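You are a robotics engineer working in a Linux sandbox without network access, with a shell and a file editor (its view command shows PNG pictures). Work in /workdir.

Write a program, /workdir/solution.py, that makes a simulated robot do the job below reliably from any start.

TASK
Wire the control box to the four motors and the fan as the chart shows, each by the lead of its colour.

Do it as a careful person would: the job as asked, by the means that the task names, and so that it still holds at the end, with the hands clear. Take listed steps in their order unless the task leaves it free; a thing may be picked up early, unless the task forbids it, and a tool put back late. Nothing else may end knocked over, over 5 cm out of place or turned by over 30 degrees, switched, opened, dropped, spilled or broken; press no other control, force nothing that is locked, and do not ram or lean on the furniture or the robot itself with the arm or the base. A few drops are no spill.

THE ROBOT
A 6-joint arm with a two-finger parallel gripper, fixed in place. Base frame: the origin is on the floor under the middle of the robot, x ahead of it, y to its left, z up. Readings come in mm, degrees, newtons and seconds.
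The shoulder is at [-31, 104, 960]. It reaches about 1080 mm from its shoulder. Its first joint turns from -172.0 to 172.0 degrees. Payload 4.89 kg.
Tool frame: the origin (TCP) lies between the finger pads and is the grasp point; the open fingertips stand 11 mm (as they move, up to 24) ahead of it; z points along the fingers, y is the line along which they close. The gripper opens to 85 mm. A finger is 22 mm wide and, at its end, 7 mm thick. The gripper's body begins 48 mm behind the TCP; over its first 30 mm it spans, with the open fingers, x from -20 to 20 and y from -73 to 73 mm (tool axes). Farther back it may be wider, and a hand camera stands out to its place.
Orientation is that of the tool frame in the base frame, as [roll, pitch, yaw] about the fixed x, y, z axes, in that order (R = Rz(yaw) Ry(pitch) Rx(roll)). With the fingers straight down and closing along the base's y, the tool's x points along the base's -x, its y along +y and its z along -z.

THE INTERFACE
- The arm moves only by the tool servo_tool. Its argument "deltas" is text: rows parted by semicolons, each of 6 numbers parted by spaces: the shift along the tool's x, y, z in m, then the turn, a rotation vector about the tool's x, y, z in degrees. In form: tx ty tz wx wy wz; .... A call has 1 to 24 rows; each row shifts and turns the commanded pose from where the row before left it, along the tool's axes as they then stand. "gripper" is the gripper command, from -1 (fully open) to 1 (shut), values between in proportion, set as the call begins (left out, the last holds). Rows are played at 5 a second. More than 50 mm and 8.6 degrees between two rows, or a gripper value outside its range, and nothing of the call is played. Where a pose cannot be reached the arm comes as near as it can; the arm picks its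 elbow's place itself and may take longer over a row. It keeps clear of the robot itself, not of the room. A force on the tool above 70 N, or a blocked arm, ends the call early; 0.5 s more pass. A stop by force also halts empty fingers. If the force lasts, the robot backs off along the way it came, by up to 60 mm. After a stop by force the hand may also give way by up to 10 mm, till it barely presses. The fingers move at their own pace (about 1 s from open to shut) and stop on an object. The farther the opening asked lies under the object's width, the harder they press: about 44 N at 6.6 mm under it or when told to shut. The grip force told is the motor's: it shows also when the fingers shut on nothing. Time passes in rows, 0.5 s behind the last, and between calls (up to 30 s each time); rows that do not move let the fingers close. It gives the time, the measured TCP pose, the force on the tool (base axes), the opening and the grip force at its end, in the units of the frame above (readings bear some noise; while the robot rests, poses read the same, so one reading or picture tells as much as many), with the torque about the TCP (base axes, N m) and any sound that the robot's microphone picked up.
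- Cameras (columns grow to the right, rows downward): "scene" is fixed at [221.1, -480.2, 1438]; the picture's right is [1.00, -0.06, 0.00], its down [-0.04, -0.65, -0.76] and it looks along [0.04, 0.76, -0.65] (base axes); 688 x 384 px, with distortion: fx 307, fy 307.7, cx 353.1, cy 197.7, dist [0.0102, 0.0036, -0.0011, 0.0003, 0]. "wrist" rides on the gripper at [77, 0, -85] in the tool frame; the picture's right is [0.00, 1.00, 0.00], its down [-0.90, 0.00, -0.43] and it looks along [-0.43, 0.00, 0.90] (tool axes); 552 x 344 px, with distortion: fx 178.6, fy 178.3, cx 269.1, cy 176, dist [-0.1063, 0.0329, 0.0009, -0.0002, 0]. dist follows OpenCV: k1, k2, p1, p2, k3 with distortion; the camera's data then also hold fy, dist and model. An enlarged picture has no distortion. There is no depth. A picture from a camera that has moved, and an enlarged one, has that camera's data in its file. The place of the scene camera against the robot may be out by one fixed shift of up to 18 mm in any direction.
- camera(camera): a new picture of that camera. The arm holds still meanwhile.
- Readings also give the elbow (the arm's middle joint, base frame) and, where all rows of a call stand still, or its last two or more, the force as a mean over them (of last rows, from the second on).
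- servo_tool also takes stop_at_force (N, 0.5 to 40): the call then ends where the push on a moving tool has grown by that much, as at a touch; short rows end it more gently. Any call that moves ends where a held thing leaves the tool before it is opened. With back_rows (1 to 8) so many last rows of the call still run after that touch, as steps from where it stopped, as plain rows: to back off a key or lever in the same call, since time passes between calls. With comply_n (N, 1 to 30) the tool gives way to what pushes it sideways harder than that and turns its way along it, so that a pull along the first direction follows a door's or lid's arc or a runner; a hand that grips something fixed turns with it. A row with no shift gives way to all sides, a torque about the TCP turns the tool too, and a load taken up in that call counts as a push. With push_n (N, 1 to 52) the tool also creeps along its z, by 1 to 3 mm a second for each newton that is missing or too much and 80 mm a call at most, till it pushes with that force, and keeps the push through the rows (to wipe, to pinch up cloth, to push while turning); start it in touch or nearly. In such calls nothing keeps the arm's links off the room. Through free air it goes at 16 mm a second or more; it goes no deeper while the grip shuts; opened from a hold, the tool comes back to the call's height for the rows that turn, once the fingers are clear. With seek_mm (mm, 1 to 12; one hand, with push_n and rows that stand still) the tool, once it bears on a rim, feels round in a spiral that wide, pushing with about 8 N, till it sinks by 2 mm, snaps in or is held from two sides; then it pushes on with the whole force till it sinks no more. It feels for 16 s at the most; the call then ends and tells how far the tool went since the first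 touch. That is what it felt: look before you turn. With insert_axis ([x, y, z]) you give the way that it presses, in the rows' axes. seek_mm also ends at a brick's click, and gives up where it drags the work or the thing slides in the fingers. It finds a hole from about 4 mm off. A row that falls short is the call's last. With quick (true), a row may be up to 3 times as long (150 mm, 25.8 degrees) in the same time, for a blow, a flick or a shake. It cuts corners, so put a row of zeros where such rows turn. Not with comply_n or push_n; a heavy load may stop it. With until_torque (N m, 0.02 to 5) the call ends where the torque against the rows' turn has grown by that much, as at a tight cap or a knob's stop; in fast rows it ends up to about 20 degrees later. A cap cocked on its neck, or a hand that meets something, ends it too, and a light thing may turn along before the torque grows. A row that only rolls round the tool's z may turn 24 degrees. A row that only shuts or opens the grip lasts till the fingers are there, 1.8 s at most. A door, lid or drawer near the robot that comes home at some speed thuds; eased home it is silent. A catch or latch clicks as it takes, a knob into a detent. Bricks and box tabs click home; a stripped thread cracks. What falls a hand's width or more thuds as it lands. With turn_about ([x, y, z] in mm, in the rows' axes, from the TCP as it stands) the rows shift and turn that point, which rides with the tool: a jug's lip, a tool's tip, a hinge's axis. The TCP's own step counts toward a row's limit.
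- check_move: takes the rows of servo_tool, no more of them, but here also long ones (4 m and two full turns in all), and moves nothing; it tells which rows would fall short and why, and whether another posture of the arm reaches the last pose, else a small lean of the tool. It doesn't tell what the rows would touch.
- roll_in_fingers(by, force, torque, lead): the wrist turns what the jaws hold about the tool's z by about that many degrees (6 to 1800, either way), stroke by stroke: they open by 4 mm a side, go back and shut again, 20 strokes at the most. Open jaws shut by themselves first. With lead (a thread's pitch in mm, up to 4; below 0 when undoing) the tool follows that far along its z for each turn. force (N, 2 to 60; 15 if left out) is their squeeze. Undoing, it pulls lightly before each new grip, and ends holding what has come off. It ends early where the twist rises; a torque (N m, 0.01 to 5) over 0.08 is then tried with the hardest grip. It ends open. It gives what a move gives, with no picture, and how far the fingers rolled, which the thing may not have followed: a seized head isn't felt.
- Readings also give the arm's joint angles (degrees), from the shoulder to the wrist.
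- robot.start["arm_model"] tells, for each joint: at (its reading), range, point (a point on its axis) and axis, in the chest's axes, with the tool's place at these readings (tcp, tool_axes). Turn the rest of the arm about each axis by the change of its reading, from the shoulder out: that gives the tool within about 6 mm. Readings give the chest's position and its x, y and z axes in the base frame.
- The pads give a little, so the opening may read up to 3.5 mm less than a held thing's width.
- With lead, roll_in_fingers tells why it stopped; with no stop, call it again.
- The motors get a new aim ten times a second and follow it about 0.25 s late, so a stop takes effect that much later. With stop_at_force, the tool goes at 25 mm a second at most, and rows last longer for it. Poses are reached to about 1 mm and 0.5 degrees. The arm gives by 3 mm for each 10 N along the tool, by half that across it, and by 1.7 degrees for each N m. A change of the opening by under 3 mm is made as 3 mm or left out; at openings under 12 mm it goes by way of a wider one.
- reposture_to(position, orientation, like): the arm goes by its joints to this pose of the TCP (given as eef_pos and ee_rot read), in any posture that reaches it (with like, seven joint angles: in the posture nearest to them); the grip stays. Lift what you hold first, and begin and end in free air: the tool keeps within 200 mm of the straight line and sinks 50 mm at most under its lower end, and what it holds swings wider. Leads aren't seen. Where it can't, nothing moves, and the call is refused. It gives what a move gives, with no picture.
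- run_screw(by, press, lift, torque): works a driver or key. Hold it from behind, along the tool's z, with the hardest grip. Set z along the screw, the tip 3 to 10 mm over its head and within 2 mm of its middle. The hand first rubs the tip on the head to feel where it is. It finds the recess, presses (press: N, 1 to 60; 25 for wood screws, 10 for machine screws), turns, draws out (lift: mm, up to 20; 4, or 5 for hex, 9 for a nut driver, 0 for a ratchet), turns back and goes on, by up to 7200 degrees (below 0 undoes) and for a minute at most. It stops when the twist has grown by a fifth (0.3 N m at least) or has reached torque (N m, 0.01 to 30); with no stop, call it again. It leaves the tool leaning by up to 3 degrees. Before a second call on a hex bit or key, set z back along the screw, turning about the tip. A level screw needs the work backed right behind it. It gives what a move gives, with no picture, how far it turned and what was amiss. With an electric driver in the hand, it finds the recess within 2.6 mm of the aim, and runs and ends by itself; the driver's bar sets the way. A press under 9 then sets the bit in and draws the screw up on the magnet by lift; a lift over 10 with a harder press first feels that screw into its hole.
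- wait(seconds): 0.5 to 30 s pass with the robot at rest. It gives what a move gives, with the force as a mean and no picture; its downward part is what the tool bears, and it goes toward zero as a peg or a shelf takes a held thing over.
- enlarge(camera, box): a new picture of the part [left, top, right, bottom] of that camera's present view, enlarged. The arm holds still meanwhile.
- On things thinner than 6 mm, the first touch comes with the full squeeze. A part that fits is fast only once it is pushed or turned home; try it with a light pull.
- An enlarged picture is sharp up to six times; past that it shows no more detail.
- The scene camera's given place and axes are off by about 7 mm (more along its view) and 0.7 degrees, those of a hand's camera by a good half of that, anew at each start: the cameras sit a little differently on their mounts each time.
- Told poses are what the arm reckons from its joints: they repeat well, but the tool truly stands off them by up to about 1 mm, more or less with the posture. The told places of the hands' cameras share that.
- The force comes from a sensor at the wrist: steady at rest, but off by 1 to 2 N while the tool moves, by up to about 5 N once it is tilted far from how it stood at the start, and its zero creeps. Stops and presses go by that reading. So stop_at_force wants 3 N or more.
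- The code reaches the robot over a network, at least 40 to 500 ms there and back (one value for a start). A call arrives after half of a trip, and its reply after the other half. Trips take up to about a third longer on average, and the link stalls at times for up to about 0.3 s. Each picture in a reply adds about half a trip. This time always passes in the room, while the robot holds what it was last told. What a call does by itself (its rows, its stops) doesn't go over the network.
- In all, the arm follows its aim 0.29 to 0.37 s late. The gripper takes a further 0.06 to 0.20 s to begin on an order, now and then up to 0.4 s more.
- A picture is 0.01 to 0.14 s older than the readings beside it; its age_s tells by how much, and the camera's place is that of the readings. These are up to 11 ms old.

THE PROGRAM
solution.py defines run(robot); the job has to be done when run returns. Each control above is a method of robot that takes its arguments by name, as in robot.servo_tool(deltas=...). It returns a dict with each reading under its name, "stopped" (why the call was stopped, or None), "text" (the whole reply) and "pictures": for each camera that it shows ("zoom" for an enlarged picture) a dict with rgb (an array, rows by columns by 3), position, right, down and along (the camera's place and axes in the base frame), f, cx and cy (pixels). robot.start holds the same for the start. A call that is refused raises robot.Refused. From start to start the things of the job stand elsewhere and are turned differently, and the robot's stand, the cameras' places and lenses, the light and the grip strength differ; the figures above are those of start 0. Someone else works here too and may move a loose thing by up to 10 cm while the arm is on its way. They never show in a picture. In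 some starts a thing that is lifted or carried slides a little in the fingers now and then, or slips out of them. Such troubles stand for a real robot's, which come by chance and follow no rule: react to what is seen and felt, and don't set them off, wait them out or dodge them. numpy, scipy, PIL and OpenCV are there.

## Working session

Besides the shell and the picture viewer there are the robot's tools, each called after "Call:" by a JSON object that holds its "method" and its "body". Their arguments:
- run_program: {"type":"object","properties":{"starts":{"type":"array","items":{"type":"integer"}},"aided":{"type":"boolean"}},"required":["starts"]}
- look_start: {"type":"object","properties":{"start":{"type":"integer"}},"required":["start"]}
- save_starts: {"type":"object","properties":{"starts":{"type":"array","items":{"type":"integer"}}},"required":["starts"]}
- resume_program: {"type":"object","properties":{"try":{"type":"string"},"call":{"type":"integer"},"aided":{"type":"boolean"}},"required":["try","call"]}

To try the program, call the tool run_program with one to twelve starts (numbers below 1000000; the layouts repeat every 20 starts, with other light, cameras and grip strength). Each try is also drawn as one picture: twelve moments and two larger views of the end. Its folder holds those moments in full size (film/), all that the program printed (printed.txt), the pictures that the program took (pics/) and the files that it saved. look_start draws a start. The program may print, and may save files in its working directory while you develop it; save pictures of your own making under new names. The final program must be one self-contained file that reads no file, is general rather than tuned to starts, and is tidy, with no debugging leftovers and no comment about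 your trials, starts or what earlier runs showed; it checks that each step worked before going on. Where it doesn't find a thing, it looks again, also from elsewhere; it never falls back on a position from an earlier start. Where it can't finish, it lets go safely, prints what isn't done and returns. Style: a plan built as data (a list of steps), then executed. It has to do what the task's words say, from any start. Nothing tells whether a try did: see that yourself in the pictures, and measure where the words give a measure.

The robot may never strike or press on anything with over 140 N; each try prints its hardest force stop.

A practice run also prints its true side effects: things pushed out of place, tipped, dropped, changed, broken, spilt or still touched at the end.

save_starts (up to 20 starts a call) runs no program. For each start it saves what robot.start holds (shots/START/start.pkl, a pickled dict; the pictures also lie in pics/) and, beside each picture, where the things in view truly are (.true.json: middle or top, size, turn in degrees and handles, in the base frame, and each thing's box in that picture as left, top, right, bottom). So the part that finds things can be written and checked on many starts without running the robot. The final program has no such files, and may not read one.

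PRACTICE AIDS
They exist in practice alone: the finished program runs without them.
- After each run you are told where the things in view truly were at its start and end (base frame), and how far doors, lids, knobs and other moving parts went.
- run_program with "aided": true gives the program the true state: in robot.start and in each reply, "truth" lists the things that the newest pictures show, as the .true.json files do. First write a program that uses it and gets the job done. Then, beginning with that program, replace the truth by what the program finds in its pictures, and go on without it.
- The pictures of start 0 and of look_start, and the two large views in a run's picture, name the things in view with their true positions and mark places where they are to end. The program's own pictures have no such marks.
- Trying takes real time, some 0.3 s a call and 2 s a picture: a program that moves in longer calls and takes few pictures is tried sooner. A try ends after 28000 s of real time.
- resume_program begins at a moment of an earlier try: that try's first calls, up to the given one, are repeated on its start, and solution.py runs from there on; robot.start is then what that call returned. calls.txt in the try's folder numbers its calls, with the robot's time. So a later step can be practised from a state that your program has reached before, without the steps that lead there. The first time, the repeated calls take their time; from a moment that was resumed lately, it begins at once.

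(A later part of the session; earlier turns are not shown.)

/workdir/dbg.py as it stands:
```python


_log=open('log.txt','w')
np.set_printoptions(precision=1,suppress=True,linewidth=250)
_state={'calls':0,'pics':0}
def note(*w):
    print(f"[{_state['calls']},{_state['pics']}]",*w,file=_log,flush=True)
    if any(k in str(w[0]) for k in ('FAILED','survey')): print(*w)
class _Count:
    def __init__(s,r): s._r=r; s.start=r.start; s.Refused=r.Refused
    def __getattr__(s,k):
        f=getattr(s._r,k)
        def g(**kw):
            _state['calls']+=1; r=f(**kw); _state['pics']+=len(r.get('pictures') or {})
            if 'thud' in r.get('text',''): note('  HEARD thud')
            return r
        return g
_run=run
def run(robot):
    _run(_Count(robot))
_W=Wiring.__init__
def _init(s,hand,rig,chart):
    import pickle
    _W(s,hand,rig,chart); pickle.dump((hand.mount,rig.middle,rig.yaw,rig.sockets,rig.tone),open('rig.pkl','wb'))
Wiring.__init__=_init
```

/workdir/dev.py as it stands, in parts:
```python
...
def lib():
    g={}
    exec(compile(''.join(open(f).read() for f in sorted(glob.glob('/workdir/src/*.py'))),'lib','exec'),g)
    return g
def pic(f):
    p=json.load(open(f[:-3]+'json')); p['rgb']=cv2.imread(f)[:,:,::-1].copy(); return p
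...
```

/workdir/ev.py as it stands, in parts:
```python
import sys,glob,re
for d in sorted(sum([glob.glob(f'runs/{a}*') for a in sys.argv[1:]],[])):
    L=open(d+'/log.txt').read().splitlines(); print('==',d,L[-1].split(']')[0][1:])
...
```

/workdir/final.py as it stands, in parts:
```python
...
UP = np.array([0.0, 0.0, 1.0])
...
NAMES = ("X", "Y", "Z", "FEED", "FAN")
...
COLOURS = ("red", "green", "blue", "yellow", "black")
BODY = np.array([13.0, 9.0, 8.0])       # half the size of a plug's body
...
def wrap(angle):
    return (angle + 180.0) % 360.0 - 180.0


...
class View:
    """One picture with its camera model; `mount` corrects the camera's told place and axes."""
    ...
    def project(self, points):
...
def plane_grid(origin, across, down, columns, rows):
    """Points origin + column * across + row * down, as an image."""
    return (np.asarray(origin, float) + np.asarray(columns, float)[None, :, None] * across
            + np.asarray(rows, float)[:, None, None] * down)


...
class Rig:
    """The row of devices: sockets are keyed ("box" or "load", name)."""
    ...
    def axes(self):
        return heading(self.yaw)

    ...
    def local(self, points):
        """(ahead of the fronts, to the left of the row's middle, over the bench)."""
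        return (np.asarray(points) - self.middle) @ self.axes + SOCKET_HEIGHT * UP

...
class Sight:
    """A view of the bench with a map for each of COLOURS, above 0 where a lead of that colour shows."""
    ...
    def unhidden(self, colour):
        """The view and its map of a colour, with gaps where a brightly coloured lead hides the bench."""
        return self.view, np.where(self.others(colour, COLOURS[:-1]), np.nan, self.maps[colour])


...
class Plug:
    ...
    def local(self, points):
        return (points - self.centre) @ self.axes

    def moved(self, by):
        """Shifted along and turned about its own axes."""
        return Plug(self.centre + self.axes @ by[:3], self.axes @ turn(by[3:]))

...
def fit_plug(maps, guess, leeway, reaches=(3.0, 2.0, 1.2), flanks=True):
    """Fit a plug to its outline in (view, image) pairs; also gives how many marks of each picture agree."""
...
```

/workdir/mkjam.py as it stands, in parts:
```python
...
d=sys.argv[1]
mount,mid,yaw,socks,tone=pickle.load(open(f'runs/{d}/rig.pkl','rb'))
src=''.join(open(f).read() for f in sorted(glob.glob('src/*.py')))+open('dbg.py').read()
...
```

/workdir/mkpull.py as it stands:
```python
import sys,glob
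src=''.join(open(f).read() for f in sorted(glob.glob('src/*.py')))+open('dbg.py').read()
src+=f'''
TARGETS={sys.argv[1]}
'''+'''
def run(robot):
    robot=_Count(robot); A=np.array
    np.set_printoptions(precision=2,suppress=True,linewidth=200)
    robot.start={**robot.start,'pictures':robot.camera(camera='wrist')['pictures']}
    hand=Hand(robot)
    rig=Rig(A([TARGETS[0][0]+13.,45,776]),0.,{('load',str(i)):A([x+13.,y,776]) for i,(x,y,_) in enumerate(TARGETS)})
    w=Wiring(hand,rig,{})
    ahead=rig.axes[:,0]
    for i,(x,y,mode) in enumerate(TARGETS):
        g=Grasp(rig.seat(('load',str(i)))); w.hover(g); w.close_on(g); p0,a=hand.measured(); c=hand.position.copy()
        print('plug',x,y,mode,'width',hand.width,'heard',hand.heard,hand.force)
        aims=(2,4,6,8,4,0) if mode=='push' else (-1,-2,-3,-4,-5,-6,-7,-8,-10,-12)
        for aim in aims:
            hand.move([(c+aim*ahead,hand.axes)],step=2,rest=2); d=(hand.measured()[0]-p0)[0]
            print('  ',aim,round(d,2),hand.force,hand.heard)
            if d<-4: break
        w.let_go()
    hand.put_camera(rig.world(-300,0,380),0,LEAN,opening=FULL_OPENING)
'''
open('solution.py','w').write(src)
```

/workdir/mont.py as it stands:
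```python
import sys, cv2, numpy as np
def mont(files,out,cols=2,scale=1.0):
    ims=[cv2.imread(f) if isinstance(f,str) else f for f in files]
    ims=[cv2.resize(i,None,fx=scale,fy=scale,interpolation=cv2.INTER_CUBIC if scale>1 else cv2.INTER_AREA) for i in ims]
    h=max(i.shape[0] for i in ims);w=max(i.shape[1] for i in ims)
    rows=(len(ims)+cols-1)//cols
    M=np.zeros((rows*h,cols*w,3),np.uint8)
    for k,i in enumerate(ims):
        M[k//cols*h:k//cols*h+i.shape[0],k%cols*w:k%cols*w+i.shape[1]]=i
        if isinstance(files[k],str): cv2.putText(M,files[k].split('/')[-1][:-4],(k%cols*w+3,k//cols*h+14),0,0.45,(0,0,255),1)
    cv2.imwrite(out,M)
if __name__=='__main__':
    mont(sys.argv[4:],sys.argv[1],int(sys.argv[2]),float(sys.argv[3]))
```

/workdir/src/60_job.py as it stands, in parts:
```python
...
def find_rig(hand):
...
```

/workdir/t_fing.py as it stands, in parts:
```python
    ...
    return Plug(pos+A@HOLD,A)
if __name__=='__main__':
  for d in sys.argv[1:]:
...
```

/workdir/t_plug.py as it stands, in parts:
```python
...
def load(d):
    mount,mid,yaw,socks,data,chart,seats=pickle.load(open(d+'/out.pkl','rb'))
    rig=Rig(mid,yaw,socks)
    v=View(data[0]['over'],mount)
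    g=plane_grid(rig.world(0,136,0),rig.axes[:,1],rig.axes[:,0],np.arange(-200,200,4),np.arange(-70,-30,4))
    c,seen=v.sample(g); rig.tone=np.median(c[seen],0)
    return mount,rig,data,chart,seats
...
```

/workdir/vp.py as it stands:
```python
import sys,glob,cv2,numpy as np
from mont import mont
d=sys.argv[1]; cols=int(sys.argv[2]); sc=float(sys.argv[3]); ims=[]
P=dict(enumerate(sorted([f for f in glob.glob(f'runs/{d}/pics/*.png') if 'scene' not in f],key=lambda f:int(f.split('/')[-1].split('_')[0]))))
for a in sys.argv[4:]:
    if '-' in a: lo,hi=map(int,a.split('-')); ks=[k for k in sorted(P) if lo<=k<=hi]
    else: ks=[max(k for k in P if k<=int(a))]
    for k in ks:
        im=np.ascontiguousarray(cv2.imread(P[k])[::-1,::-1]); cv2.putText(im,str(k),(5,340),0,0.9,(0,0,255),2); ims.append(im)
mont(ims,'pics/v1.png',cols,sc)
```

Call:
{"method": "resume_program", "body": {"try": "026_start43", "call": 423}}

```text
start 43: the program ran to its end; ended at 742 s after 46 calls; force stops 0; side effects: none; picture: runs/027_start43/film.png
truly, at the start (base frame, mm): red lead middle [562.0, 280.0, 744.0]; red plug middle [678.0, 291.0, 748.0], turned -104.0 degrees; red plug middle [660.0, 217.0, 748.0], turned -104.0 degrees; green lead middle [649.0, 228.0, 743.0]; green plug middle [761.0, 259.0, 748.0], turned -94.0 degrees; green plug middle [756.0, 183.0, 748.0], turned -94.0 degrees; blue lead middle [610.0, 88.0, 743.0]; blue plug middle [726.0, 94.0, 748.0], turned -106.0 degrees; blue plug middle [705.0, 21.0, 748.0], turned -106.0 degrees; yellow lead middle [614.0, -105.0, 743.0]; yellow plug middle [717.0, -51.0, 748.0], turned -81.0 degrees; yellow plug middle [728.0, -126.0, 748.0], turned -81.0 degrees; black lead middle [632.0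, -282.0, 743.0]; black plug middle [723.0, -210.0, 748.0], turned -70.0 degrees; black plug middle [748.0, -281.0, 748.0], turned -70.0 degrees
truly, at the end (base frame, mm): red lead middle [701.0, 242.0, 760.0]; red plug middle [797.0, 360.0, 775.0], turned -90.0 degrees; red plug middle [797.0, 124.0, 776.0], turned -90.0 degrees; green lead middle [687.0, 222.0, 756.0]; green plug middle [791.0, 266.0, 776.0], turned -91.0 degrees; green plug middle [797.0, 168.0, 776.0], turned -90.0 degrees; blue lead middle [694.0, -11.0, 757.0]; blue plug middle [797.0, 80.0, 776.0], turned -90.0 degrees; blue plug middle [797.0, -100.0, 776.0], turned -90.0 degrees; yellow lead middle [694.0, -96.0, 756.0]; yellow plug middle [797.0, -8.0, 776.0], turned -90.0 degrees; yellow plug middle [797.0, -185.0, 776.0], turned -90.0 degrees; black lead middle [722.0, -117.0, 766.0]; black plug middle [797.0, 36.0, 776.0], turned -90.0 degrees; black plug middle [797.0, -270.0, 776.0], turned -90.0 degrees
plug 797 360 push width 18.0 heard  [ 0.13 -2.28 -0.46]
   2 0.1 [-6.4  -3.55  0.98] 
   4 0.2 [-13.82  -4.99   4.22] 
   6 0.3 [-17.81  -5.06   4.9 ] 
   8 0.6 [-24.94  -6.64   6.22] 
   4 0.4 [-13.77  -4.83   4.38] 
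   0 0.0 [-0.63 -1.57  1.57] 
plug 797 124 push width 18.0 heard  [ 0.02 -1.24 -0.05]
   2 0.2 [-7.17 -2.13  1.41] 
   4 0.3 [-14.86  -3.13   2.45] 
   6 0.4 [-20.11  -2.84   3.21] 
   8 0.4 [-27.42  -3.77   4.41] 
   4 0.4 [-15.34  -3.15   2.43] 
   0 0.2 [-0.7  -1.62 -0.09] 
plug 797 265 pull width 18.0 heard  [-0.22 -1.06 -0.24]
   -1 -0.1 [ 3.99 -0.87 -0.34] 
   -2 -0.1 [ 4.23 -0.94 -0.36] 
   -3 -0.2 [ 8.51 -0.89 -0.34] 
   -4 -0.3 [11.49  0.3  -0.36] 
   -5 -2.8 [10.27 -0.55 -0.35] 
   -6 -2.9 [11.71  0.16 -0.37] 
   -7 -6.0 [ 9.25 -0.2  -0.37]
```

```bash
cd /workdir && cp final.py solution.py && md5sum solution.py
```

```text
5f9bd697668bdf7f0aeb0ee512cbd592  solution.py
```

Call:
{"method": "run_program", "body": {"starts": [49,50,51,52,53,54]}}

```text
start 49: the program ran to its end; ended at 697 s after 432 calls; force stops 0; side effects: none; picture: runs/028_start49/film.png
truly, at the start (base frame, mm): red lead middle [758.0, 292.0, 743.0]; red plug middle [860.0, 348.0, 748.0], turned -80.0 degrees; red plug middle [873.0, 273.0, 748.0], turned -80.0 degrees; green lead middle [707.0, 173.0, 743.0]; green plug middle [822.0, 188.0, 748.0], turned -102.0 degrees; green plug middle [806.0, 114.0, 748.0], turned -102.0 degrees; blue lead middle [734.0, 14.0, 743.0]; blue plug middle [849.0, -4.0, 748.0], turned -118.0 degrees; blue plug middle [813.0, -71.0, 748.0], turned -118.0 degrees; yellow lead middle [754.0, -173.0, 743.0]; yellow plug middle [866.0, -144.0, 748.0], turned -95.0 degrees; yellow plug middle [860.0, -219.0, 748.0], turned -95.0 degrees; black lead middle [724.0, -315.0, 743.0]; black plug middle [838.0, -333.0, 748.0], turned -118.0 degrees; black plug middle [802.0, -400.0, 748.0], turned -118.0 degrees
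truly, at the end (base frame, mm): red lead middle [801.0, 192.0, 761.0]; red plug middle [897.0, 310.0, 776.0], turned -90.0 degrees; red plug middle [897.0, 74.0, 776.0], turned -90.0 degrees; green lead middle [790.0, 166.0, 756.0]; green plug middle [897.0, 215.0, 776.0], turned -90.0 degrees; green plug middle [897.0, 118.0, 776.0], turned -90.0 degrees; blue lead middle [794.0, -60.0, 757.0]; blue plug middle [897.0, 30.0, 776.0], turned -89.0 degrees; blue plug middle [897.0, -150.0, 776.0], turned -90.0 degrees; yellow lead middle [794.0, -148.0, 756.0]; yellow plug middle [897.0, -58.0, 776.0], turned -90.0 degrees; yellow plug middle [897.0, -235.0, 776.0], turned -90.0 degrees; black lead middle [822.0, -166.0, 766.0]; black plug middle [897.0, -14.0, 776.0], turned -89.0 degrees; black plug middle [897.0, -320.0, 776.0], turned -90.0 degrees

start 50: the program ran to its end; ended at 727 s after 463 calls; force stops 0; side effects: none; picture: runs/028_start50/film.png
truly, at the start (base frame, mm): red lead middle [474.0, 166.0, 743.0]; red plug middle [586.0, 190.0, 748.0], turned -98.0 degrees; red plug middle [580.0, 114.0, 748.0], turned -98.0 degrees; green lead middle [541.0, 90.0, 743.0]; green plug middle [649.0, 124.0, 748.0], turned -95.0 degrees; green plug middle [651.0, 47.0, 748.0], turned -92.0 degrees; blue lead middle [574.0, -99.0, 743.0]; blue plug middle [681.0, -40.0, 748.0], turned -79.0 degrees; blue plug middle [682.0, -117.0, 748.0], turned -76.0 degrees; yellow lead middle [570.0, -186.0, 745.0]; yellow plug middle [673.0, -175.0, 748.0], turned -111.0 degrees; yellow plug middle [679.0, -250.0, 748.0], turned -108.0 degrees; black lead middle [495.0, -313.0, 743.0]; black plug middle [605.0, -276.0, 748.0], turned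 -90.0 degrees; black plug middle [604.0, -352.0, 748.0], turned -90.0 degrees
truly, at the end (base frame, mm): red lead middle [651.0, 143.0, 760.0]; red plug middle [747.0, 260.0, 776.0], turned -90.0 degrees; red plug middle [747.0, 24.0, 776.0], turned -90.0 degrees; green lead middle [640.0, 118.0, 756.0]; green plug middle [747.0, 165.0, 776.0], turned -90.0 degrees; green plug middle [747.0, 69.0, 776.0], turned -90.0 degrees; blue lead middle [644.0, -108.0, 757.0]; blue plug middle [747.0, -20.0, 776.0], turned -90.0 degrees; blue plug middle [747.0, -199.0, 776.0], turned -91.0 degrees; yellow lead middle [644.0, -198.0, 756.0]; yellow plug middle [747.0, -108.0, 776.0], turned -90.0 degrees; yellow plug middle [747.0, -285.0, 776.0], turned -90.0 degrees; black lead middle [672.0, -216.0, 766.0]; black plug middle [747.0, -64.0, 776.0], turned -89.0 degrees; black plug middle [747.0, -370.0, 777.0], turned -90.0 degrees

start 51: the program ran to its end; ended at 755 s after 460 calls; force stops 0; side effects: none; picture: runs/028_start51/film.png
truly, at the start (base frame, mm): red lead middle [510.0, 221.0, 744.0]; red plug middle [599.0, 294.0, 748.0], turned -68.0 degrees; red plug middle [627.0, 224.0, 748.0], turned -70.0 degrees; green lead middle [485.0, 121.0, 744.0]; green plug middle [599.0, 101.0, 748.0], turned -117.0 degrees; green plug middle [563.0, 36.0, 748.0], turned -120.0 degrees; blue lead middle [513.0, -122.0, 743.0]; blue plug middle [604.0, -54.0, 748.0], turned -77.0 degrees; blue plug middle [632.0, -127.0, 748.0], turned -74.0 degrees; yellow lead middle [451.0, -146.0, 744.0]; yellow plug middle [563.0, -119.0, 748.0], turned -95.0 degrees; yellow plug middle [558.0, -195.0, 748.0], turned -97.0 degrees; black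 lead middle [449.0, -275.0, 743.0]; black plug middle [560.0, -309.0, 748.0], turned -126.0 degrees; black plug middle [515.0, -370.0, 748.0], turned -126.0 degrees
truly, at the end (base frame, mm): red lead middle [602.0, 142.0, 757.0]; red plug middle [697.0, 260.0, 776.0], turned -90.0 degrees; red plug middle [697.0, 24.0, 776.0], turned -90.0 degrees; green lead middle [590.0, 116.0, 756.0]; green plug middle [697.0, 165.0, 776.0], turned -90.0 degrees; green plug middle [697.0, 68.0, 776.0], turned -90.0 degrees; blue lead middle [594.0, -112.0, 756.0]; blue plug middle [697.0, -20.0, 776.0], turned -90.0 degrees; blue plug middle [697.0, -200.0, 776.0], turned -90.0 degrees; yellow lead middle [594.0, -195.0, 756.0]; yellow plug middle [697.0, -108.0, 776.0], turned -90.0 degrees; yellow plug middle [697.0, -285.0, 776.0], turned -90.0 degrees; black lead middle [621.0, -217.0, 765.0]; black plug middle [697.0, -64.0, 776.0], turned -90.0 degrees; black plug middle [697.0, -370.0, 775.0], turned -91.0 degrees

start 52: the program ran to its end; ended at 709 s after 443 calls; force stops 0; side effects: none; picture: runs/028_start52/film.png
truly, at the start (base frame, mm): red lead middle [751.0, 335.0, 743.0]; red plug middle [844.0, 379.0, 748.0], turned -69.0 degrees; red plug middle [871.0, 309.0, 748.0], turned -69.0 degrees; green lead middle [685.0, 257.0, 743.0]; green plug middle [801.0, 260.0, 748.0], turned -107.0 degrees; green plug middle [778.0, 188.0, 748.0], turned -107.0 degrees; blue lead middle [749.0, 69.0, 743.0]; blue plug middle [864.0, 80.0, 748.0], turned -103.0 degrees; blue plug middle [847.0, 6.0, 748.0], turned -103.0 degrees; yellow lead middle [642.0, -108.0, 743.0]; yellow plug middle [743.0, -51.0, 748.0], turned -80.0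 degrees; yellow plug middle [756.0, -126.0, 748.0], turned -80.0 degrees; black lead middle [736.0, -244.0, 743.0]; black plug middle [846.0, -281.0, 748.0], turned -128.0 degrees; black plug middle [799.0, -341.0, 748.0], turned -128.0 degrees
truly, at the end (base frame, mm): red lead middle [802.0, 250.0, 761.0]; red plug middle [897.0, 360.0, 776.0], turned -90.0 degrees; red plug middle [897.0, 124.0, 776.0], turned -90.0 degrees; green lead middle [790.0, 218.0, 756.0]; green plug middle [897.0, 265.0, 776.0], turned -90.0 degrees; green plug middle [897.0, 168.0, 776.0], turned -90.0 degrees; blue lead middle [794.0, -9.0, 757.0]; blue plug middle [897.0, 80.0, 776.0], turned -90.0 degrees; blue plug middle [897.0, -100.0, 776.0], turned -90.0 degrees; yellow lead middle [794.0, -96.0, 756.0]; yellow plug middle [897.0, -8.0, 776.0], turned -90.0 degrees; yellow plug middle [897.0, -185.0, 776.0], turned -90.0 degrees; black lead middle [822.0, -116.0, 766.0]; black plug middle [897.0, 36.0, 776.0], turned -90.0 degrees; black plug middle [897.0, -270.0, 776.0], turned -90.0 degrees

start 53: the program ran to its end; ended at 797 s after 533 calls; force stops 0; side effects: none; picture: runs/028_start53/film.png
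truly, at the start (base frame, mm): red lead middle [509.0, 278.0, 741.0]; red plug middle [622.0, 304.0, 748.0], turned -96.0 degrees; red plug middle [614.0, 228.0, 748.0], turned -96.0 degrees; green lead middle [624.0, 168.0, 743.0]; green plug middle [733.0, 205.0, 748.0], turned -90.0 degrees; green plug middle [733.0, 129.0, 748.0], turned -90.0 degrees; blue lead middle [629.0, 12.0, 743.0]; blue plug middle [724.0, 80.0, 748.0], turned -74.0 degrees; blue plug middle [745.0, 7.0, 748.0], turned -74.0 degrees; yellow lead middle [616.0, -119.0, 743.0]; yellow plug middle [707.0, -47.0, 748.0], turned -70.0 degrees; yellow plug middle [732.0, -118.0, 748.0], turned -70.0 degrees; black lead middle [589.0, -293.0, 743.0]; black plug middle [664.0, -204.0, 748.0], turned -59.0 degrees; black plug middle [702.0, -270.0, 748.0], turned -59.0 degrees
truly, at the end (base frame, mm): red lead middle [703.0, 229.0, 761.0]; red plug middle [796.0, 359.0, 776.0], turned -87.0 degrees; red plug middle [797.0, 124.0, 775.0], turned -90.0 degrees; green lead middle [690.0, 222.0, 757.0]; green plug middle [797.0, 266.0, 776.0], turned -90.0 degrees; green plug middle [797.0, 168.0, 776.0], turned -90.0 degrees; blue lead middle [694.0, -8.0, 757.0]; blue plug middle [797.0, 80.0, 776.0], turned -90.0 degrees; blue plug middle [797.0, -99.0, 776.0], turned -90.0 degrees; yellow lead middle [694.0, -98.0, 756.0]; yellow plug middle [797.0, -8.0, 776.0], turned -89.0 degrees; yellow plug middle [797.0, -185.0, 776.0], turned -90.0 degrees; black lead middle [721.0, -116.0, 766.0]; black plug middle [797.0, 36.0, 776.0], turned -90.0 degrees; black plug middle [797.0, -270.0, 776.0], turned -91.0 degrees

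start 54: the program ran to its end; ended at 677 s after 418 calls; force stops 0; side effects: none; picture: runs/028_start54/film.png
truly, at the start (base frame, mm): red lead middle [596.0, 214.0, 743.0]; red plug middle [705.0, 253.0, 748.0], turned -90.0 degrees; red plug middle [707.0, 178.0, 748.0], turned -89.0 degrees; green lead middle [694.0, 193.0, 743.0]; green plug middle [810.0, 194.0, 748.0], turned -108.0 degrees; green plug middle [786.0, 122.0, 748.0], turned -108.0 degrees; blue lead middle [673.0, -68.0, 745.0]; blue plug middle [752.0, 16.0, 748.0], turned -62.0 degrees; blue plug middle [788.0, -50.0, 748.0], turned -63.0 degrees; yellow lead middle [601.0, -167.0, 744.0]; yellow plug middle [708.0, -162.0, 749.0], turned -120.0 degrees; yellow plug middle [700.0, -232.0, 748.0], turned -102.0 degrees; black lead middle [588.0, -329.0, 742.0]; black plug middle [693.0, -282.0, 748.0], turned -85.0 degrees; black plug middle [700.0, -357.0, 748.0], turned -85.0 degrees
truly, at the end (base frame, mm): red lead middle [751.0, 142.0, 761.0]; red plug middle [847.0, 260.0, 776.0], turned -89.0 degrees; red plug middle [847.0, 24.0, 776.0], turned -90.0 degrees; green lead middle [740.0, 115.0, 756.0]; green plug middle [847.0, 165.0, 776.0], turned -90.0 degrees; green plug middle [847.0, 68.0, 776.0], turned -90.0 degrees; blue lead middle [746.0, -115.0, 759.0]; blue plug middle [847.0, -20.0, 776.0], turned -90.0 degrees; blue plug middle [847.0, -200.0, 776.0], turned -90.0 degrees; yellow lead middle [754.0, -210.0, 758.0]; yellow plug middle [847.0, -108.0, 776.0], turned -89.0 degrees; yellow plug middle [847.0, -285.0, 776.0], turned -90.0 degrees; black lead middle [772.0, -217.0, 766.0]; black plug middle [847.0, -64.0, 776.0], turned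 -90.0 degrees; black plug middle [847.0, -370.0, 776.0], turned -90.0 degrees
```

```bash
cd /workdir && for s in 49 50 51 52 53 54; do echo "$s: $(cat runs/028_start$s/printed.txt)"; done; ls runs/028_start53/pics/*.png | grep -v scene | wc -l; python - <<'EOF'
L=[l.split() for l in open('/workdir/runs/028_start53/calls.txt')]
s=''.join('.' if l[3]=='servo_tool' else 'P' for l in L if len(l)>3)
for i in range(0,len(s),100): print(i+1,s[i:i+100])
EOF
python vp.py 028_start53 6 0.4 100-170
```

```text
49: 
50: 
51: 
52: 
53: 
54: 
174
1 .P.P.P.P.P.P.P.P.P.P.P.P.P.PP.P.PP.P.P.P.P.P.P.P.P.P..P..P..P...........P.P.P.P.P.P.P.....P..P......
101 ..P.P.P.P.P.P.........P.P.P.P.P.P..P..P..P..........P.P.P.P.P.P.P.P.P.P...P..P..P...........P.P.P.P.
201 P.P.P.........P.P.P.P.P.P..P..P..P.............P.P.P.P.P.P.P.P.P.P..P..P..P...........P.P.P.P.P.P.P.
301 .P..P..P..........P.P.P.P.P.P.P...P..P..P..........P.P.P.P.P.P.P.P.P.P..P..P..P......P.P.P.P.P.P..P.
401 .P..P...........P.P.P.P.P.P.P.P.P.P..P..P..P...........P.P.P.P.P.P.P..P..P..P...........P.P.........
501 ............P.P.P.P.P.P.P.P.P.P..
```

View /workdir/pics/v1.png

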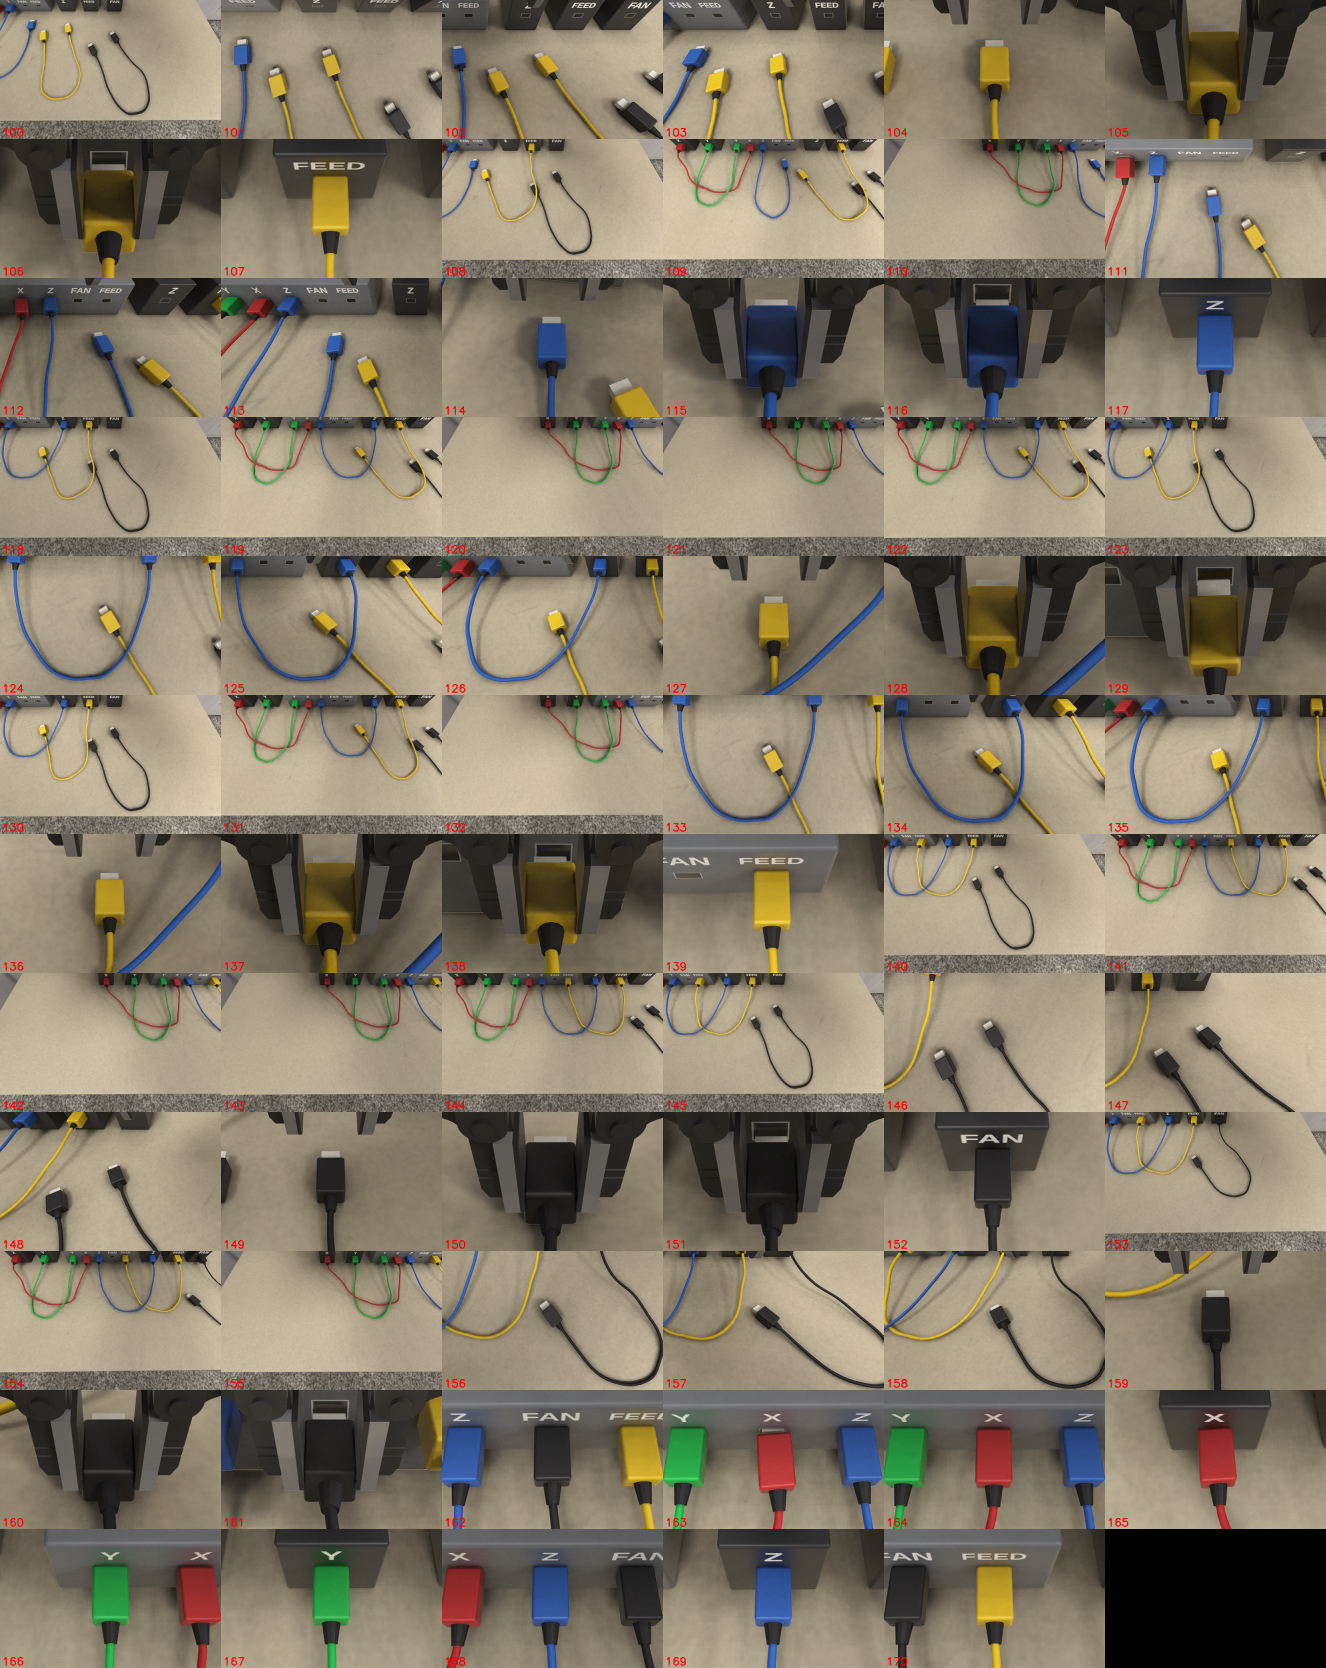

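```bash
cd /workdir && python vp.py 028_start53 7 0.34 17-99 && cp pics/v1.png pics/v2.png && python mkpull.py "[(797,360,'push'),(797,124,'push')]"
```

```text
(no output)
```

View /workdir/pics/v2.png

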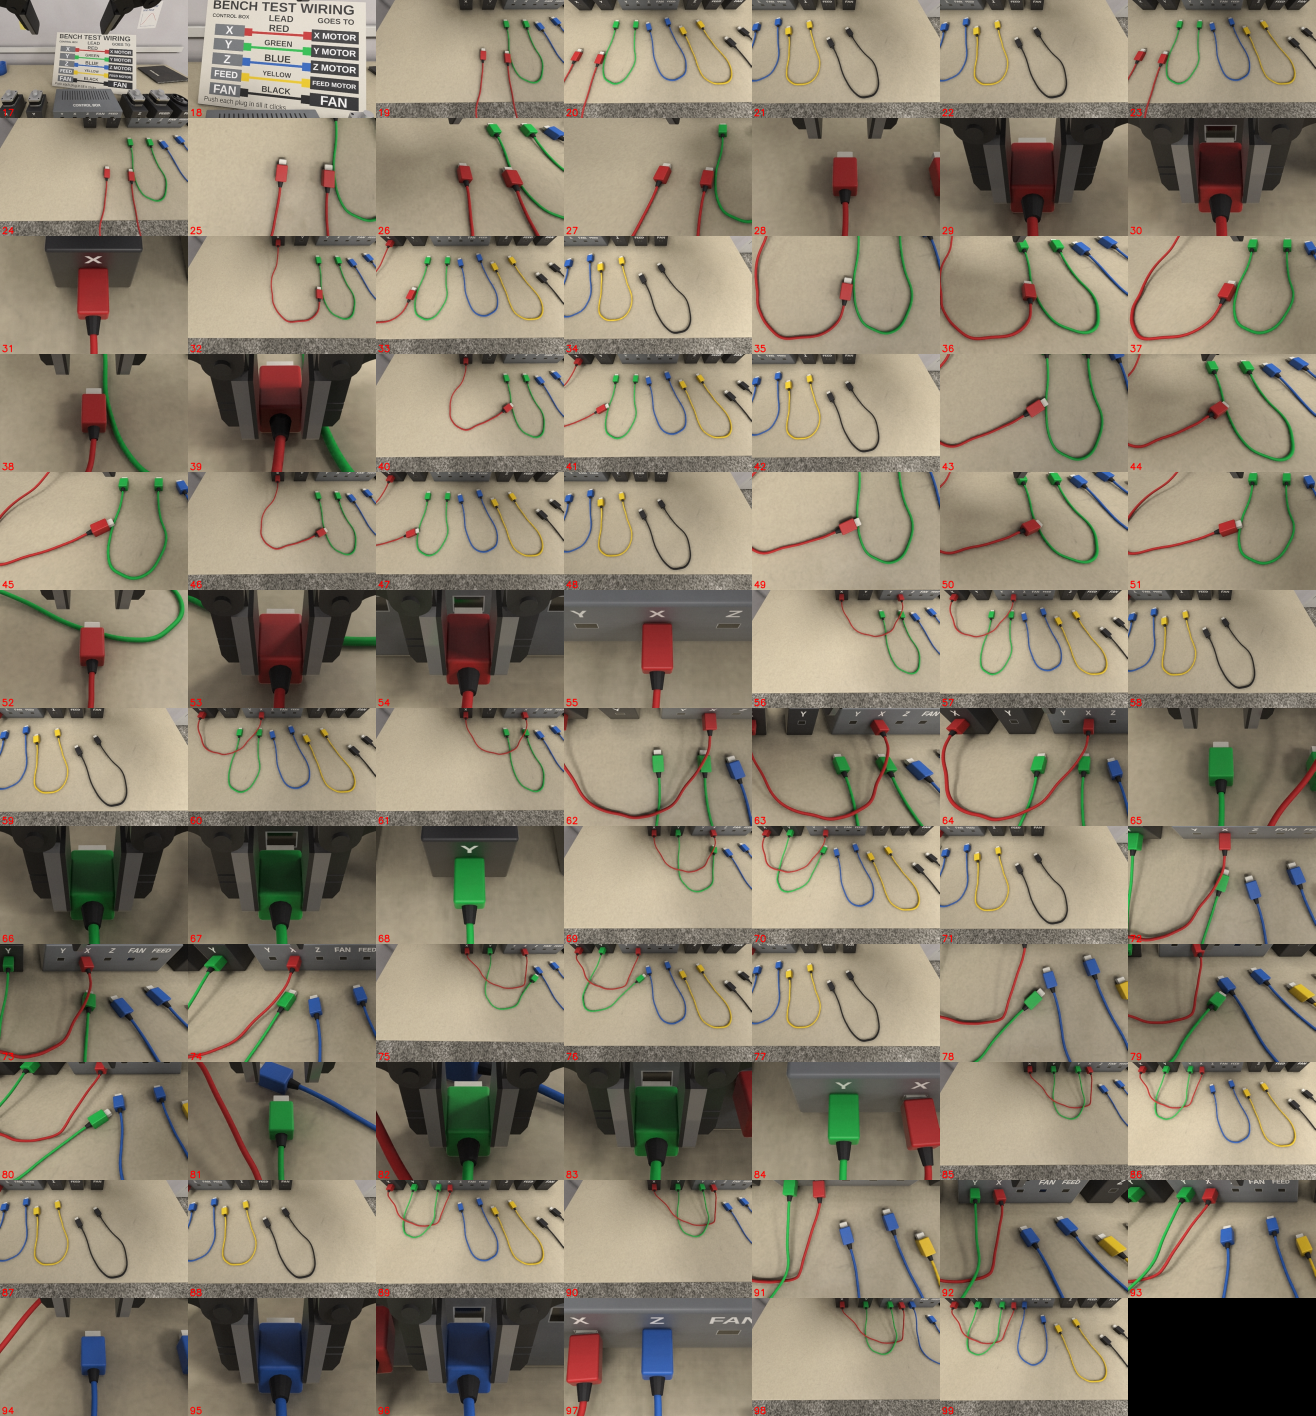

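Call:
{"method": "resume_program", "body": {"try": "028_start53", "call": 533}}

```text
start 53: the program ran to its end; ended at 852 s after 28 calls; force stops 0; side effects: none; picture: runs/029_start53/film.png
truly, at the start (base frame, mm): red lead middle [509.0, 278.0, 741.0]; red plug middle [622.0, 304.0, 748.0], turned -96.0 degrees; red plug middle [614.0, 228.0, 748.0], turned -96.0 degrees; green lead middle [624.0, 168.0, 743.0]; green plug middle [733.0, 205.0, 748.0], turned -90.0 degrees; green plug middle [733.0, 129.0, 748.0], turned -90.0 degrees; blue lead middle [629.0, 12.0, 743.0]; blue plug middle [724.0, 80.0, 748.0], turned -74.0 degrees; blue plug middle [745.0, 7.0, 748.0], turned -74.0 degrees; yellow lead middle [616.0, -119.0, 743.0]; yellow plug middle [707.0, -47.0, 748.0], turned -70.0 degrees; yellow plug middle [732.0, -118.0, 748.0], turned -70.0 degrees; black lead middle [589.0, -293.0, 743.0]; black plug middle [664.0, -204.0, 748.0], turned -59.0 degrees; black plug middle [702.0, -270.0, 748.0], turned -59.0 degrees
truly, at the end (base frame, mm): red lead middle [703.0, 231.0, 761.0]; red plug middle [797.0, 360.0, 776.0], turned -90.0 degrees; red plug middle [797.0, 124.0, 775.0], turned -90.0 degrees; green lead middle [690.0, 222.0, 757.0]; green plug middle [797.0, 266.0, 776.0], turned -90.0 degrees; green plug middle [797.0, 168.0, 776.0], turned -90.0 degrees; blue lead middle [694.0, -8.0, 757.0]; blue plug middle [797.0, 80.0, 776.0], turned -90.0 degrees; blue plug middle [797.0, -99.0, 776.0], turned -90.0 degrees; yellow lead middle [694.0, -98.0, 756.0]; yellow plug middle [797.0, -8.0, 776.0], turned -89.0 degrees; yellow plug middle [797.0, -185.0, 776.0], turned -90.0 degrees; black lead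 middle [721.0, -116.0, 766.0]; black plug middle [797.0, 36.0, 776.0], turned -90.0 degrees; black plug middle [797.0, -270.0, 776.0], turned -91.0 degrees
plug 797 360 push width 18.1 heard  [0.74 0.03 0.23]
   2 0.2 [-4.93 -0.86  1.7 ] 
   4 0.3 [-11.36  -1.85   3.1 ] 
   6 0.7 [-14.56  -2.3    3.62] 
   8 0.8 [-21.18  -3.27   4.63] 
   4 0.8 [-8.95 -1.33  2.5 ] 
   0 0.6 [2.83 0.19 0.55] 
plug 797 124 push width 18.1 heard  [ 0.63  0.6  -0.01]
   2 0.1 [-6.32  0.07  1.03] 
   4 0.4 [-12.13  -0.23   2.34] 
   6 0.5 [-18.54  -0.45   5.69] 
   8 1.0 [-24.65   1.17   6.92] 
   4 0.7 [-12.59   1.98   4.25] 
   0 0.3 [-0.5   0.25  1.7 ]
```

```bash
cd /workdir && cp final.py solution.py
```

```text
(no output)
```

```bash
cd /workdir && cat dev.py | head -40; cat > t_seat.py <<'EOF'
from dev import *
import sys,re
G=lib(); globals().update(G)
np.set_printoptions(precision=1,suppress=True,linewidth=200)
class Fake:
    def __init__(s,P): s.P=P; s.k=0; s.mount=np.zeros(6)
    def put_camera(s,*a,**k): pass
    def shift(s,*a,**k): pass
    def look(s,box=None): s.k+=1; return View(pic(s.P[s.k-1]),s.mount)
    def look_at(s,*a): return s.look()
for d in sorted(sum([glob.glob(f'runs/{a}*') for a in sys.argv[1:]],[])):
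    P=sorted([f for f in glob.glob(d+'/pics/*.png') if 'scene' not in f],key=lambda f:int(f.split('/')[-1].split('_')[0]))
    if not os.path.exists(d+'/rig.pkl'):
        h=Fake(P); h.k=1 if int(P[0].split('/')[-1].split('_')[0])==0 else 0
        rig=find_rig(h); pickle.dump((h.mount,rig.middle,rig.yaw,rig.sockets,rig.tone),open(d+'/rig.pkl','wb'))
    mount,mid,yaw,socks,tone=pickle.load(open(d+'/rig.pkl','rb')); rig=Rig(mid,yaw,socks,tone)
    out={}
    for f in P:
        v=View(pic(f),mount)
        for key in socks:
            seat=rig.seat(key)
            if np.linalg.norm(v.position-seat.centre-rig.axes@[-48,0,188])<8:
                col=COLOURS[NAMES.index(key[1])]
                maps=[Sight(v,rig).unhidden(col)]
                fits=[fit_plug(maps,seat.moved(np.r_[-o,np.zeros(5)]),(9,2,0.2,0.5,0.5,4)) for o in (0.,5.)]
                p,a=max(fits,key=lambda f:f[1])
                out.setdefault(col[:3]+key[0][0],[]).append(f"{seat.local(p.centre)[0]:4.1f}/{wrap(p.yaw-rig.yaw):4.1f}")
    print(d); print('   ',' | '.join(k+' '+' '.join(v) for k,v in sorted(out.items())))
EOF
sed -i '1a import os' t_seat.py; time python t_seat.py 026 028
```

```text
import glob,json,cv2,numpy as np,os,pickle
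def lib():
    g={}
    exec(compile(''.join(open(f).read() for f in sorted(glob.glob('/workdir/src/*.py'))),'lib','exec'),g)
    return g
def pic(f):
    p=json.load(open(f[:-3]+'json')); p['rgb']=cv2.imread(f)[:,:,::-1].copy(); return p
def pics(d): return [pic(f) for f in sorted(glob.glob(d+'/pics/*.png'))]
runs/026_start41
    blab  0.2/ 0.1  0.2/ 0.3 | blal  0.1/ 0.2  0.4/ 0.1 | blub  0.4/-0.1  0.5/ 0.1 | blul  1.9/-0.1  1.8/-0.2 | greb  0.4/-0.1  0.1/-0.1 | grel  0.4/-0.1  0.5/-0.2 | redb  0.2/-0.1  0.2/-0.4 | redl  2.0/-0.1  1.8/-0.1 | yelb  0.3/ 0.1  0.4/ 0.2 | yell  0.5/-0.1  0.8/-0.3
runs/026_start42
    
runs/026_start43
    
runs/026_start44
    blab  0.4/ 0.3  0.4/ 0.5 | blal  0.4/-0.2  0.6/-0.2 | blub  0.3/ 0.7 | blul  2.3/-0.1  2.1/-0.6 | greb  0.6/-0.2  0.9/-0.5 | grel  0.9/-0.0  0.7/ 0.0 | redb  0.4/-0.0  0.8/ 0.1 | redl  0.8/-0.1  0.7/ 0.2 | yelb  0.6/ 0.3  0.3/ 0.3 | yell  1.0/ 0.1  1.1/-0.5
runs/026_start45
    blab  0.2/ 0.1  0.1/ 0.4 | blal  0.5/-0.0  0.5/ 0.0 | blub  0.4/ 0.0  0.4/ 0.1 | blul -0.5/-0.1 -0.5/-1.4 | greb  0.3/-0.1  0.5/ 0.0 | grel  0.2/-0.3  0.5/-0.0 | redb  0.1/-0.0  0.4/-0.4 | yelb  0.4/ 0.1  0.5/ 0.1 | yell  0.9/ 0.1  0.9/-0.2
runs/026_start47
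    blab  0.2/ 0.6  3.8/ 0.5 | blal  2.7/ 0.3  0.0/-0.7 | blub  0.5/ 0.3  0.4/ 0.4 | blul  1.0/ 0.4  0.7/-0.3 | greb  0.7/ 0.2  0.5/-0.1 | grel  1.6/-0.1  1.5/-0.1 | redb  0.4/-0.0  0.6/ 0.0 | redl  1.0/-0.2  0.8/ 0.2 | yelb  0.3/ 0.4  0.4/ 0.5 | yell  1.5/ 0.4  1.1/-0.8
runs/028_start49
    blab  0.2/ 0.2  4.4/ 0.5 | blal  1.1/-0.1  1.0/-0.1 | blub  0.4/-0.1  0.4/ 0.6 | blul  2.3/ 0.0  2.0/-0.4 | greb  0.4/-0.0  0.3/-0.2 | grel  1.6/-0.2  0.7/-0.1 | redb  0.5/-0.1  0.4/-0.4 | redl  0.9/-0.0  1.1/-0.1 | yelb  0.6/-0.1  0.6/-0.1 | yell  1.1/-0.0  0.9/-0.4
runs/028_start50
    blab  0.4/ 0.1  0.4/ 0.7 | blal  0.3/-0.0  0.5/-0.1 | blub  0.3/-0.1  0.5/ 0.1 | blul  1.5/-0.1  1.8/-0.5 | greb  0.6/ 0.0  0.7/-0.2 | grel  1.3/-0.0  0.7/-0.1 | redb  0.7/-0.1  0.5/ 0.0 | redl  1.0/-0.1  0.1/ 0.2 | yelb  0.7/ 0.1  0.7/ 0.3 | yell  1.2/-0.1  1.1/-0.4
runs/028_start51
    
runs/028_start52
    blab  0.2/ 0.3  0.1/ 0.5 | blal  0.1/ 0.0  0.1/ 0.0 | blub  0.7/-0.2  0.6/ 0.2 | blul  1.9/-0.1  2.0/-0.5 | greb  0.5/-0.0  0.6/-0.1 | grel  0.8/ 0.0  0.4/-0.0 | redb  0.9/-0.0  0.6/-0.1 | redl  1.1/ 0.2  0.9/ 0.2 | yelb  0.6/ 0.1  0.5/ 0.2 | yell  0.7/ 0.1  0.6/-0.2
runs/028_start53
    
runs/028_start54
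    blab  0.4/ 0.4  0.0/ 0.3 | blal  3.8/-0.1 -0.4/-0.2 | blub  0.6/ 0.2  0.2/ 0.3 | blul  2.0/-0.2  1.9/-0.4 | greb  0.4/-0.2  0.3/-0.3 | grel  0.8/-0.1  0.9/-0.1 | redb  0.1/-0.2  0.3/-0.4 | redl  0.7/-0.1  1.8/ 0.4 | yelb  0.7/-0.1  0.8/ 0.4 | yell  0.3/-0.2  0.4/-0.2
real	1m39.329s
user	1m28.455s
sys	0m3.622s
```

```bash
cd /workdir && cat > t_seat2.py <<'EOF'
from dev import *
import sys,re
from multiprocessing import Pool
G=lib(); globals().update(G)
def one(d):
    P=sorted([f for f in glob.glob(d+'/pics/*.png') if 'scene' not in f],key=lambda f:int(f.split('/')[-1].split('_')[0]))
    mount,mid,yaw,socks,tone=pickle.load(open(d+'/rig.pkl','rb')); rig=Rig(mid,yaw,socks,tone)
    out={}
    for f in P:
        j=json.load(open(f[:-3]+'json'))
        if 'zoom' not in f or abs(j['along'][2])<0.9: continue
        for key in socks:
            seat=rig.seat(key)
            if np.linalg.norm(np.array(j['position'])-seat.centre-rig.axes@[-48,0,188])<21:
                v=View(pic(f),mount)
                col=COLOURS[NAMES.index(key[1])]
                view,image=Sight(v,rig).unhidden(col)
                r=[]
                for mode in (0,1):
                    if mode:
                        front=plane_grid(seat.centre+BODY[2]*UP,*rig.axes.T[:2],[CUT,40],[-40,40])
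                        image=cv2.fillConvexPoly(image.copy(),cv2.convexHull(np.int32(view.project(front).reshape(-1,2))),np.nan)
                    fits=[fit_plug([(view,image)],seat.moved(np.r_[-o,np.zeros(5)]),(9,2,0.2,0.5,0.5,4)) for o in (0.,5.)]
                    p,a=max(fits,key=lambda f:f[1])
                    r.append((seat.local(p.centre)[0],wrap(p.yaw-rig.yaw),a))
                out.setdefault(col[:3]+key[0][0],[]).append((f,r))
    return out
CUT=9
if __name__=='__main__':
    D=sorted(sum([glob.glob(f'runs/{a}*') for a in sys.argv[1:]],[]))
    R=Pool(os.cpu_count()).map(one,D); pickle.dump(dict(zip(D,R)),open('seat.pkl','wb'))
    for d,out in zip(D,R):
        print(d)
        for m in (0,1): print('  ',m,'|'.join(k+' '+' '.join(f'{r[m][0]:4.1f}/{r[m][1]:4.1f}' for _,r in v) for k,v in sorted(out.items())))
        print('    least agreeing',[min(r[m][2] for v in out.values() for _,r in v) for m in (0,1)])
EOF
nproc; time python t_seat2.py 026 028
```

```text
2
runs/026_start41
   0 
   1 Traceback (most recent call last):
  File "/workdir/t_seat2.py", line 35, in <module>
    print('    least agreeing',[min(r[m][2] for v in out.values() for _,r in v) for m in (0,1)])
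                                ~~~^^^^^^^^^^^^^^^^^^^^^^^^^^^^^^^^^^^^^^^^^^^^
ValueError: min() iterable argument is empty

real	0m0.559s
user	0m0.529s
sys	0m0.085s
```

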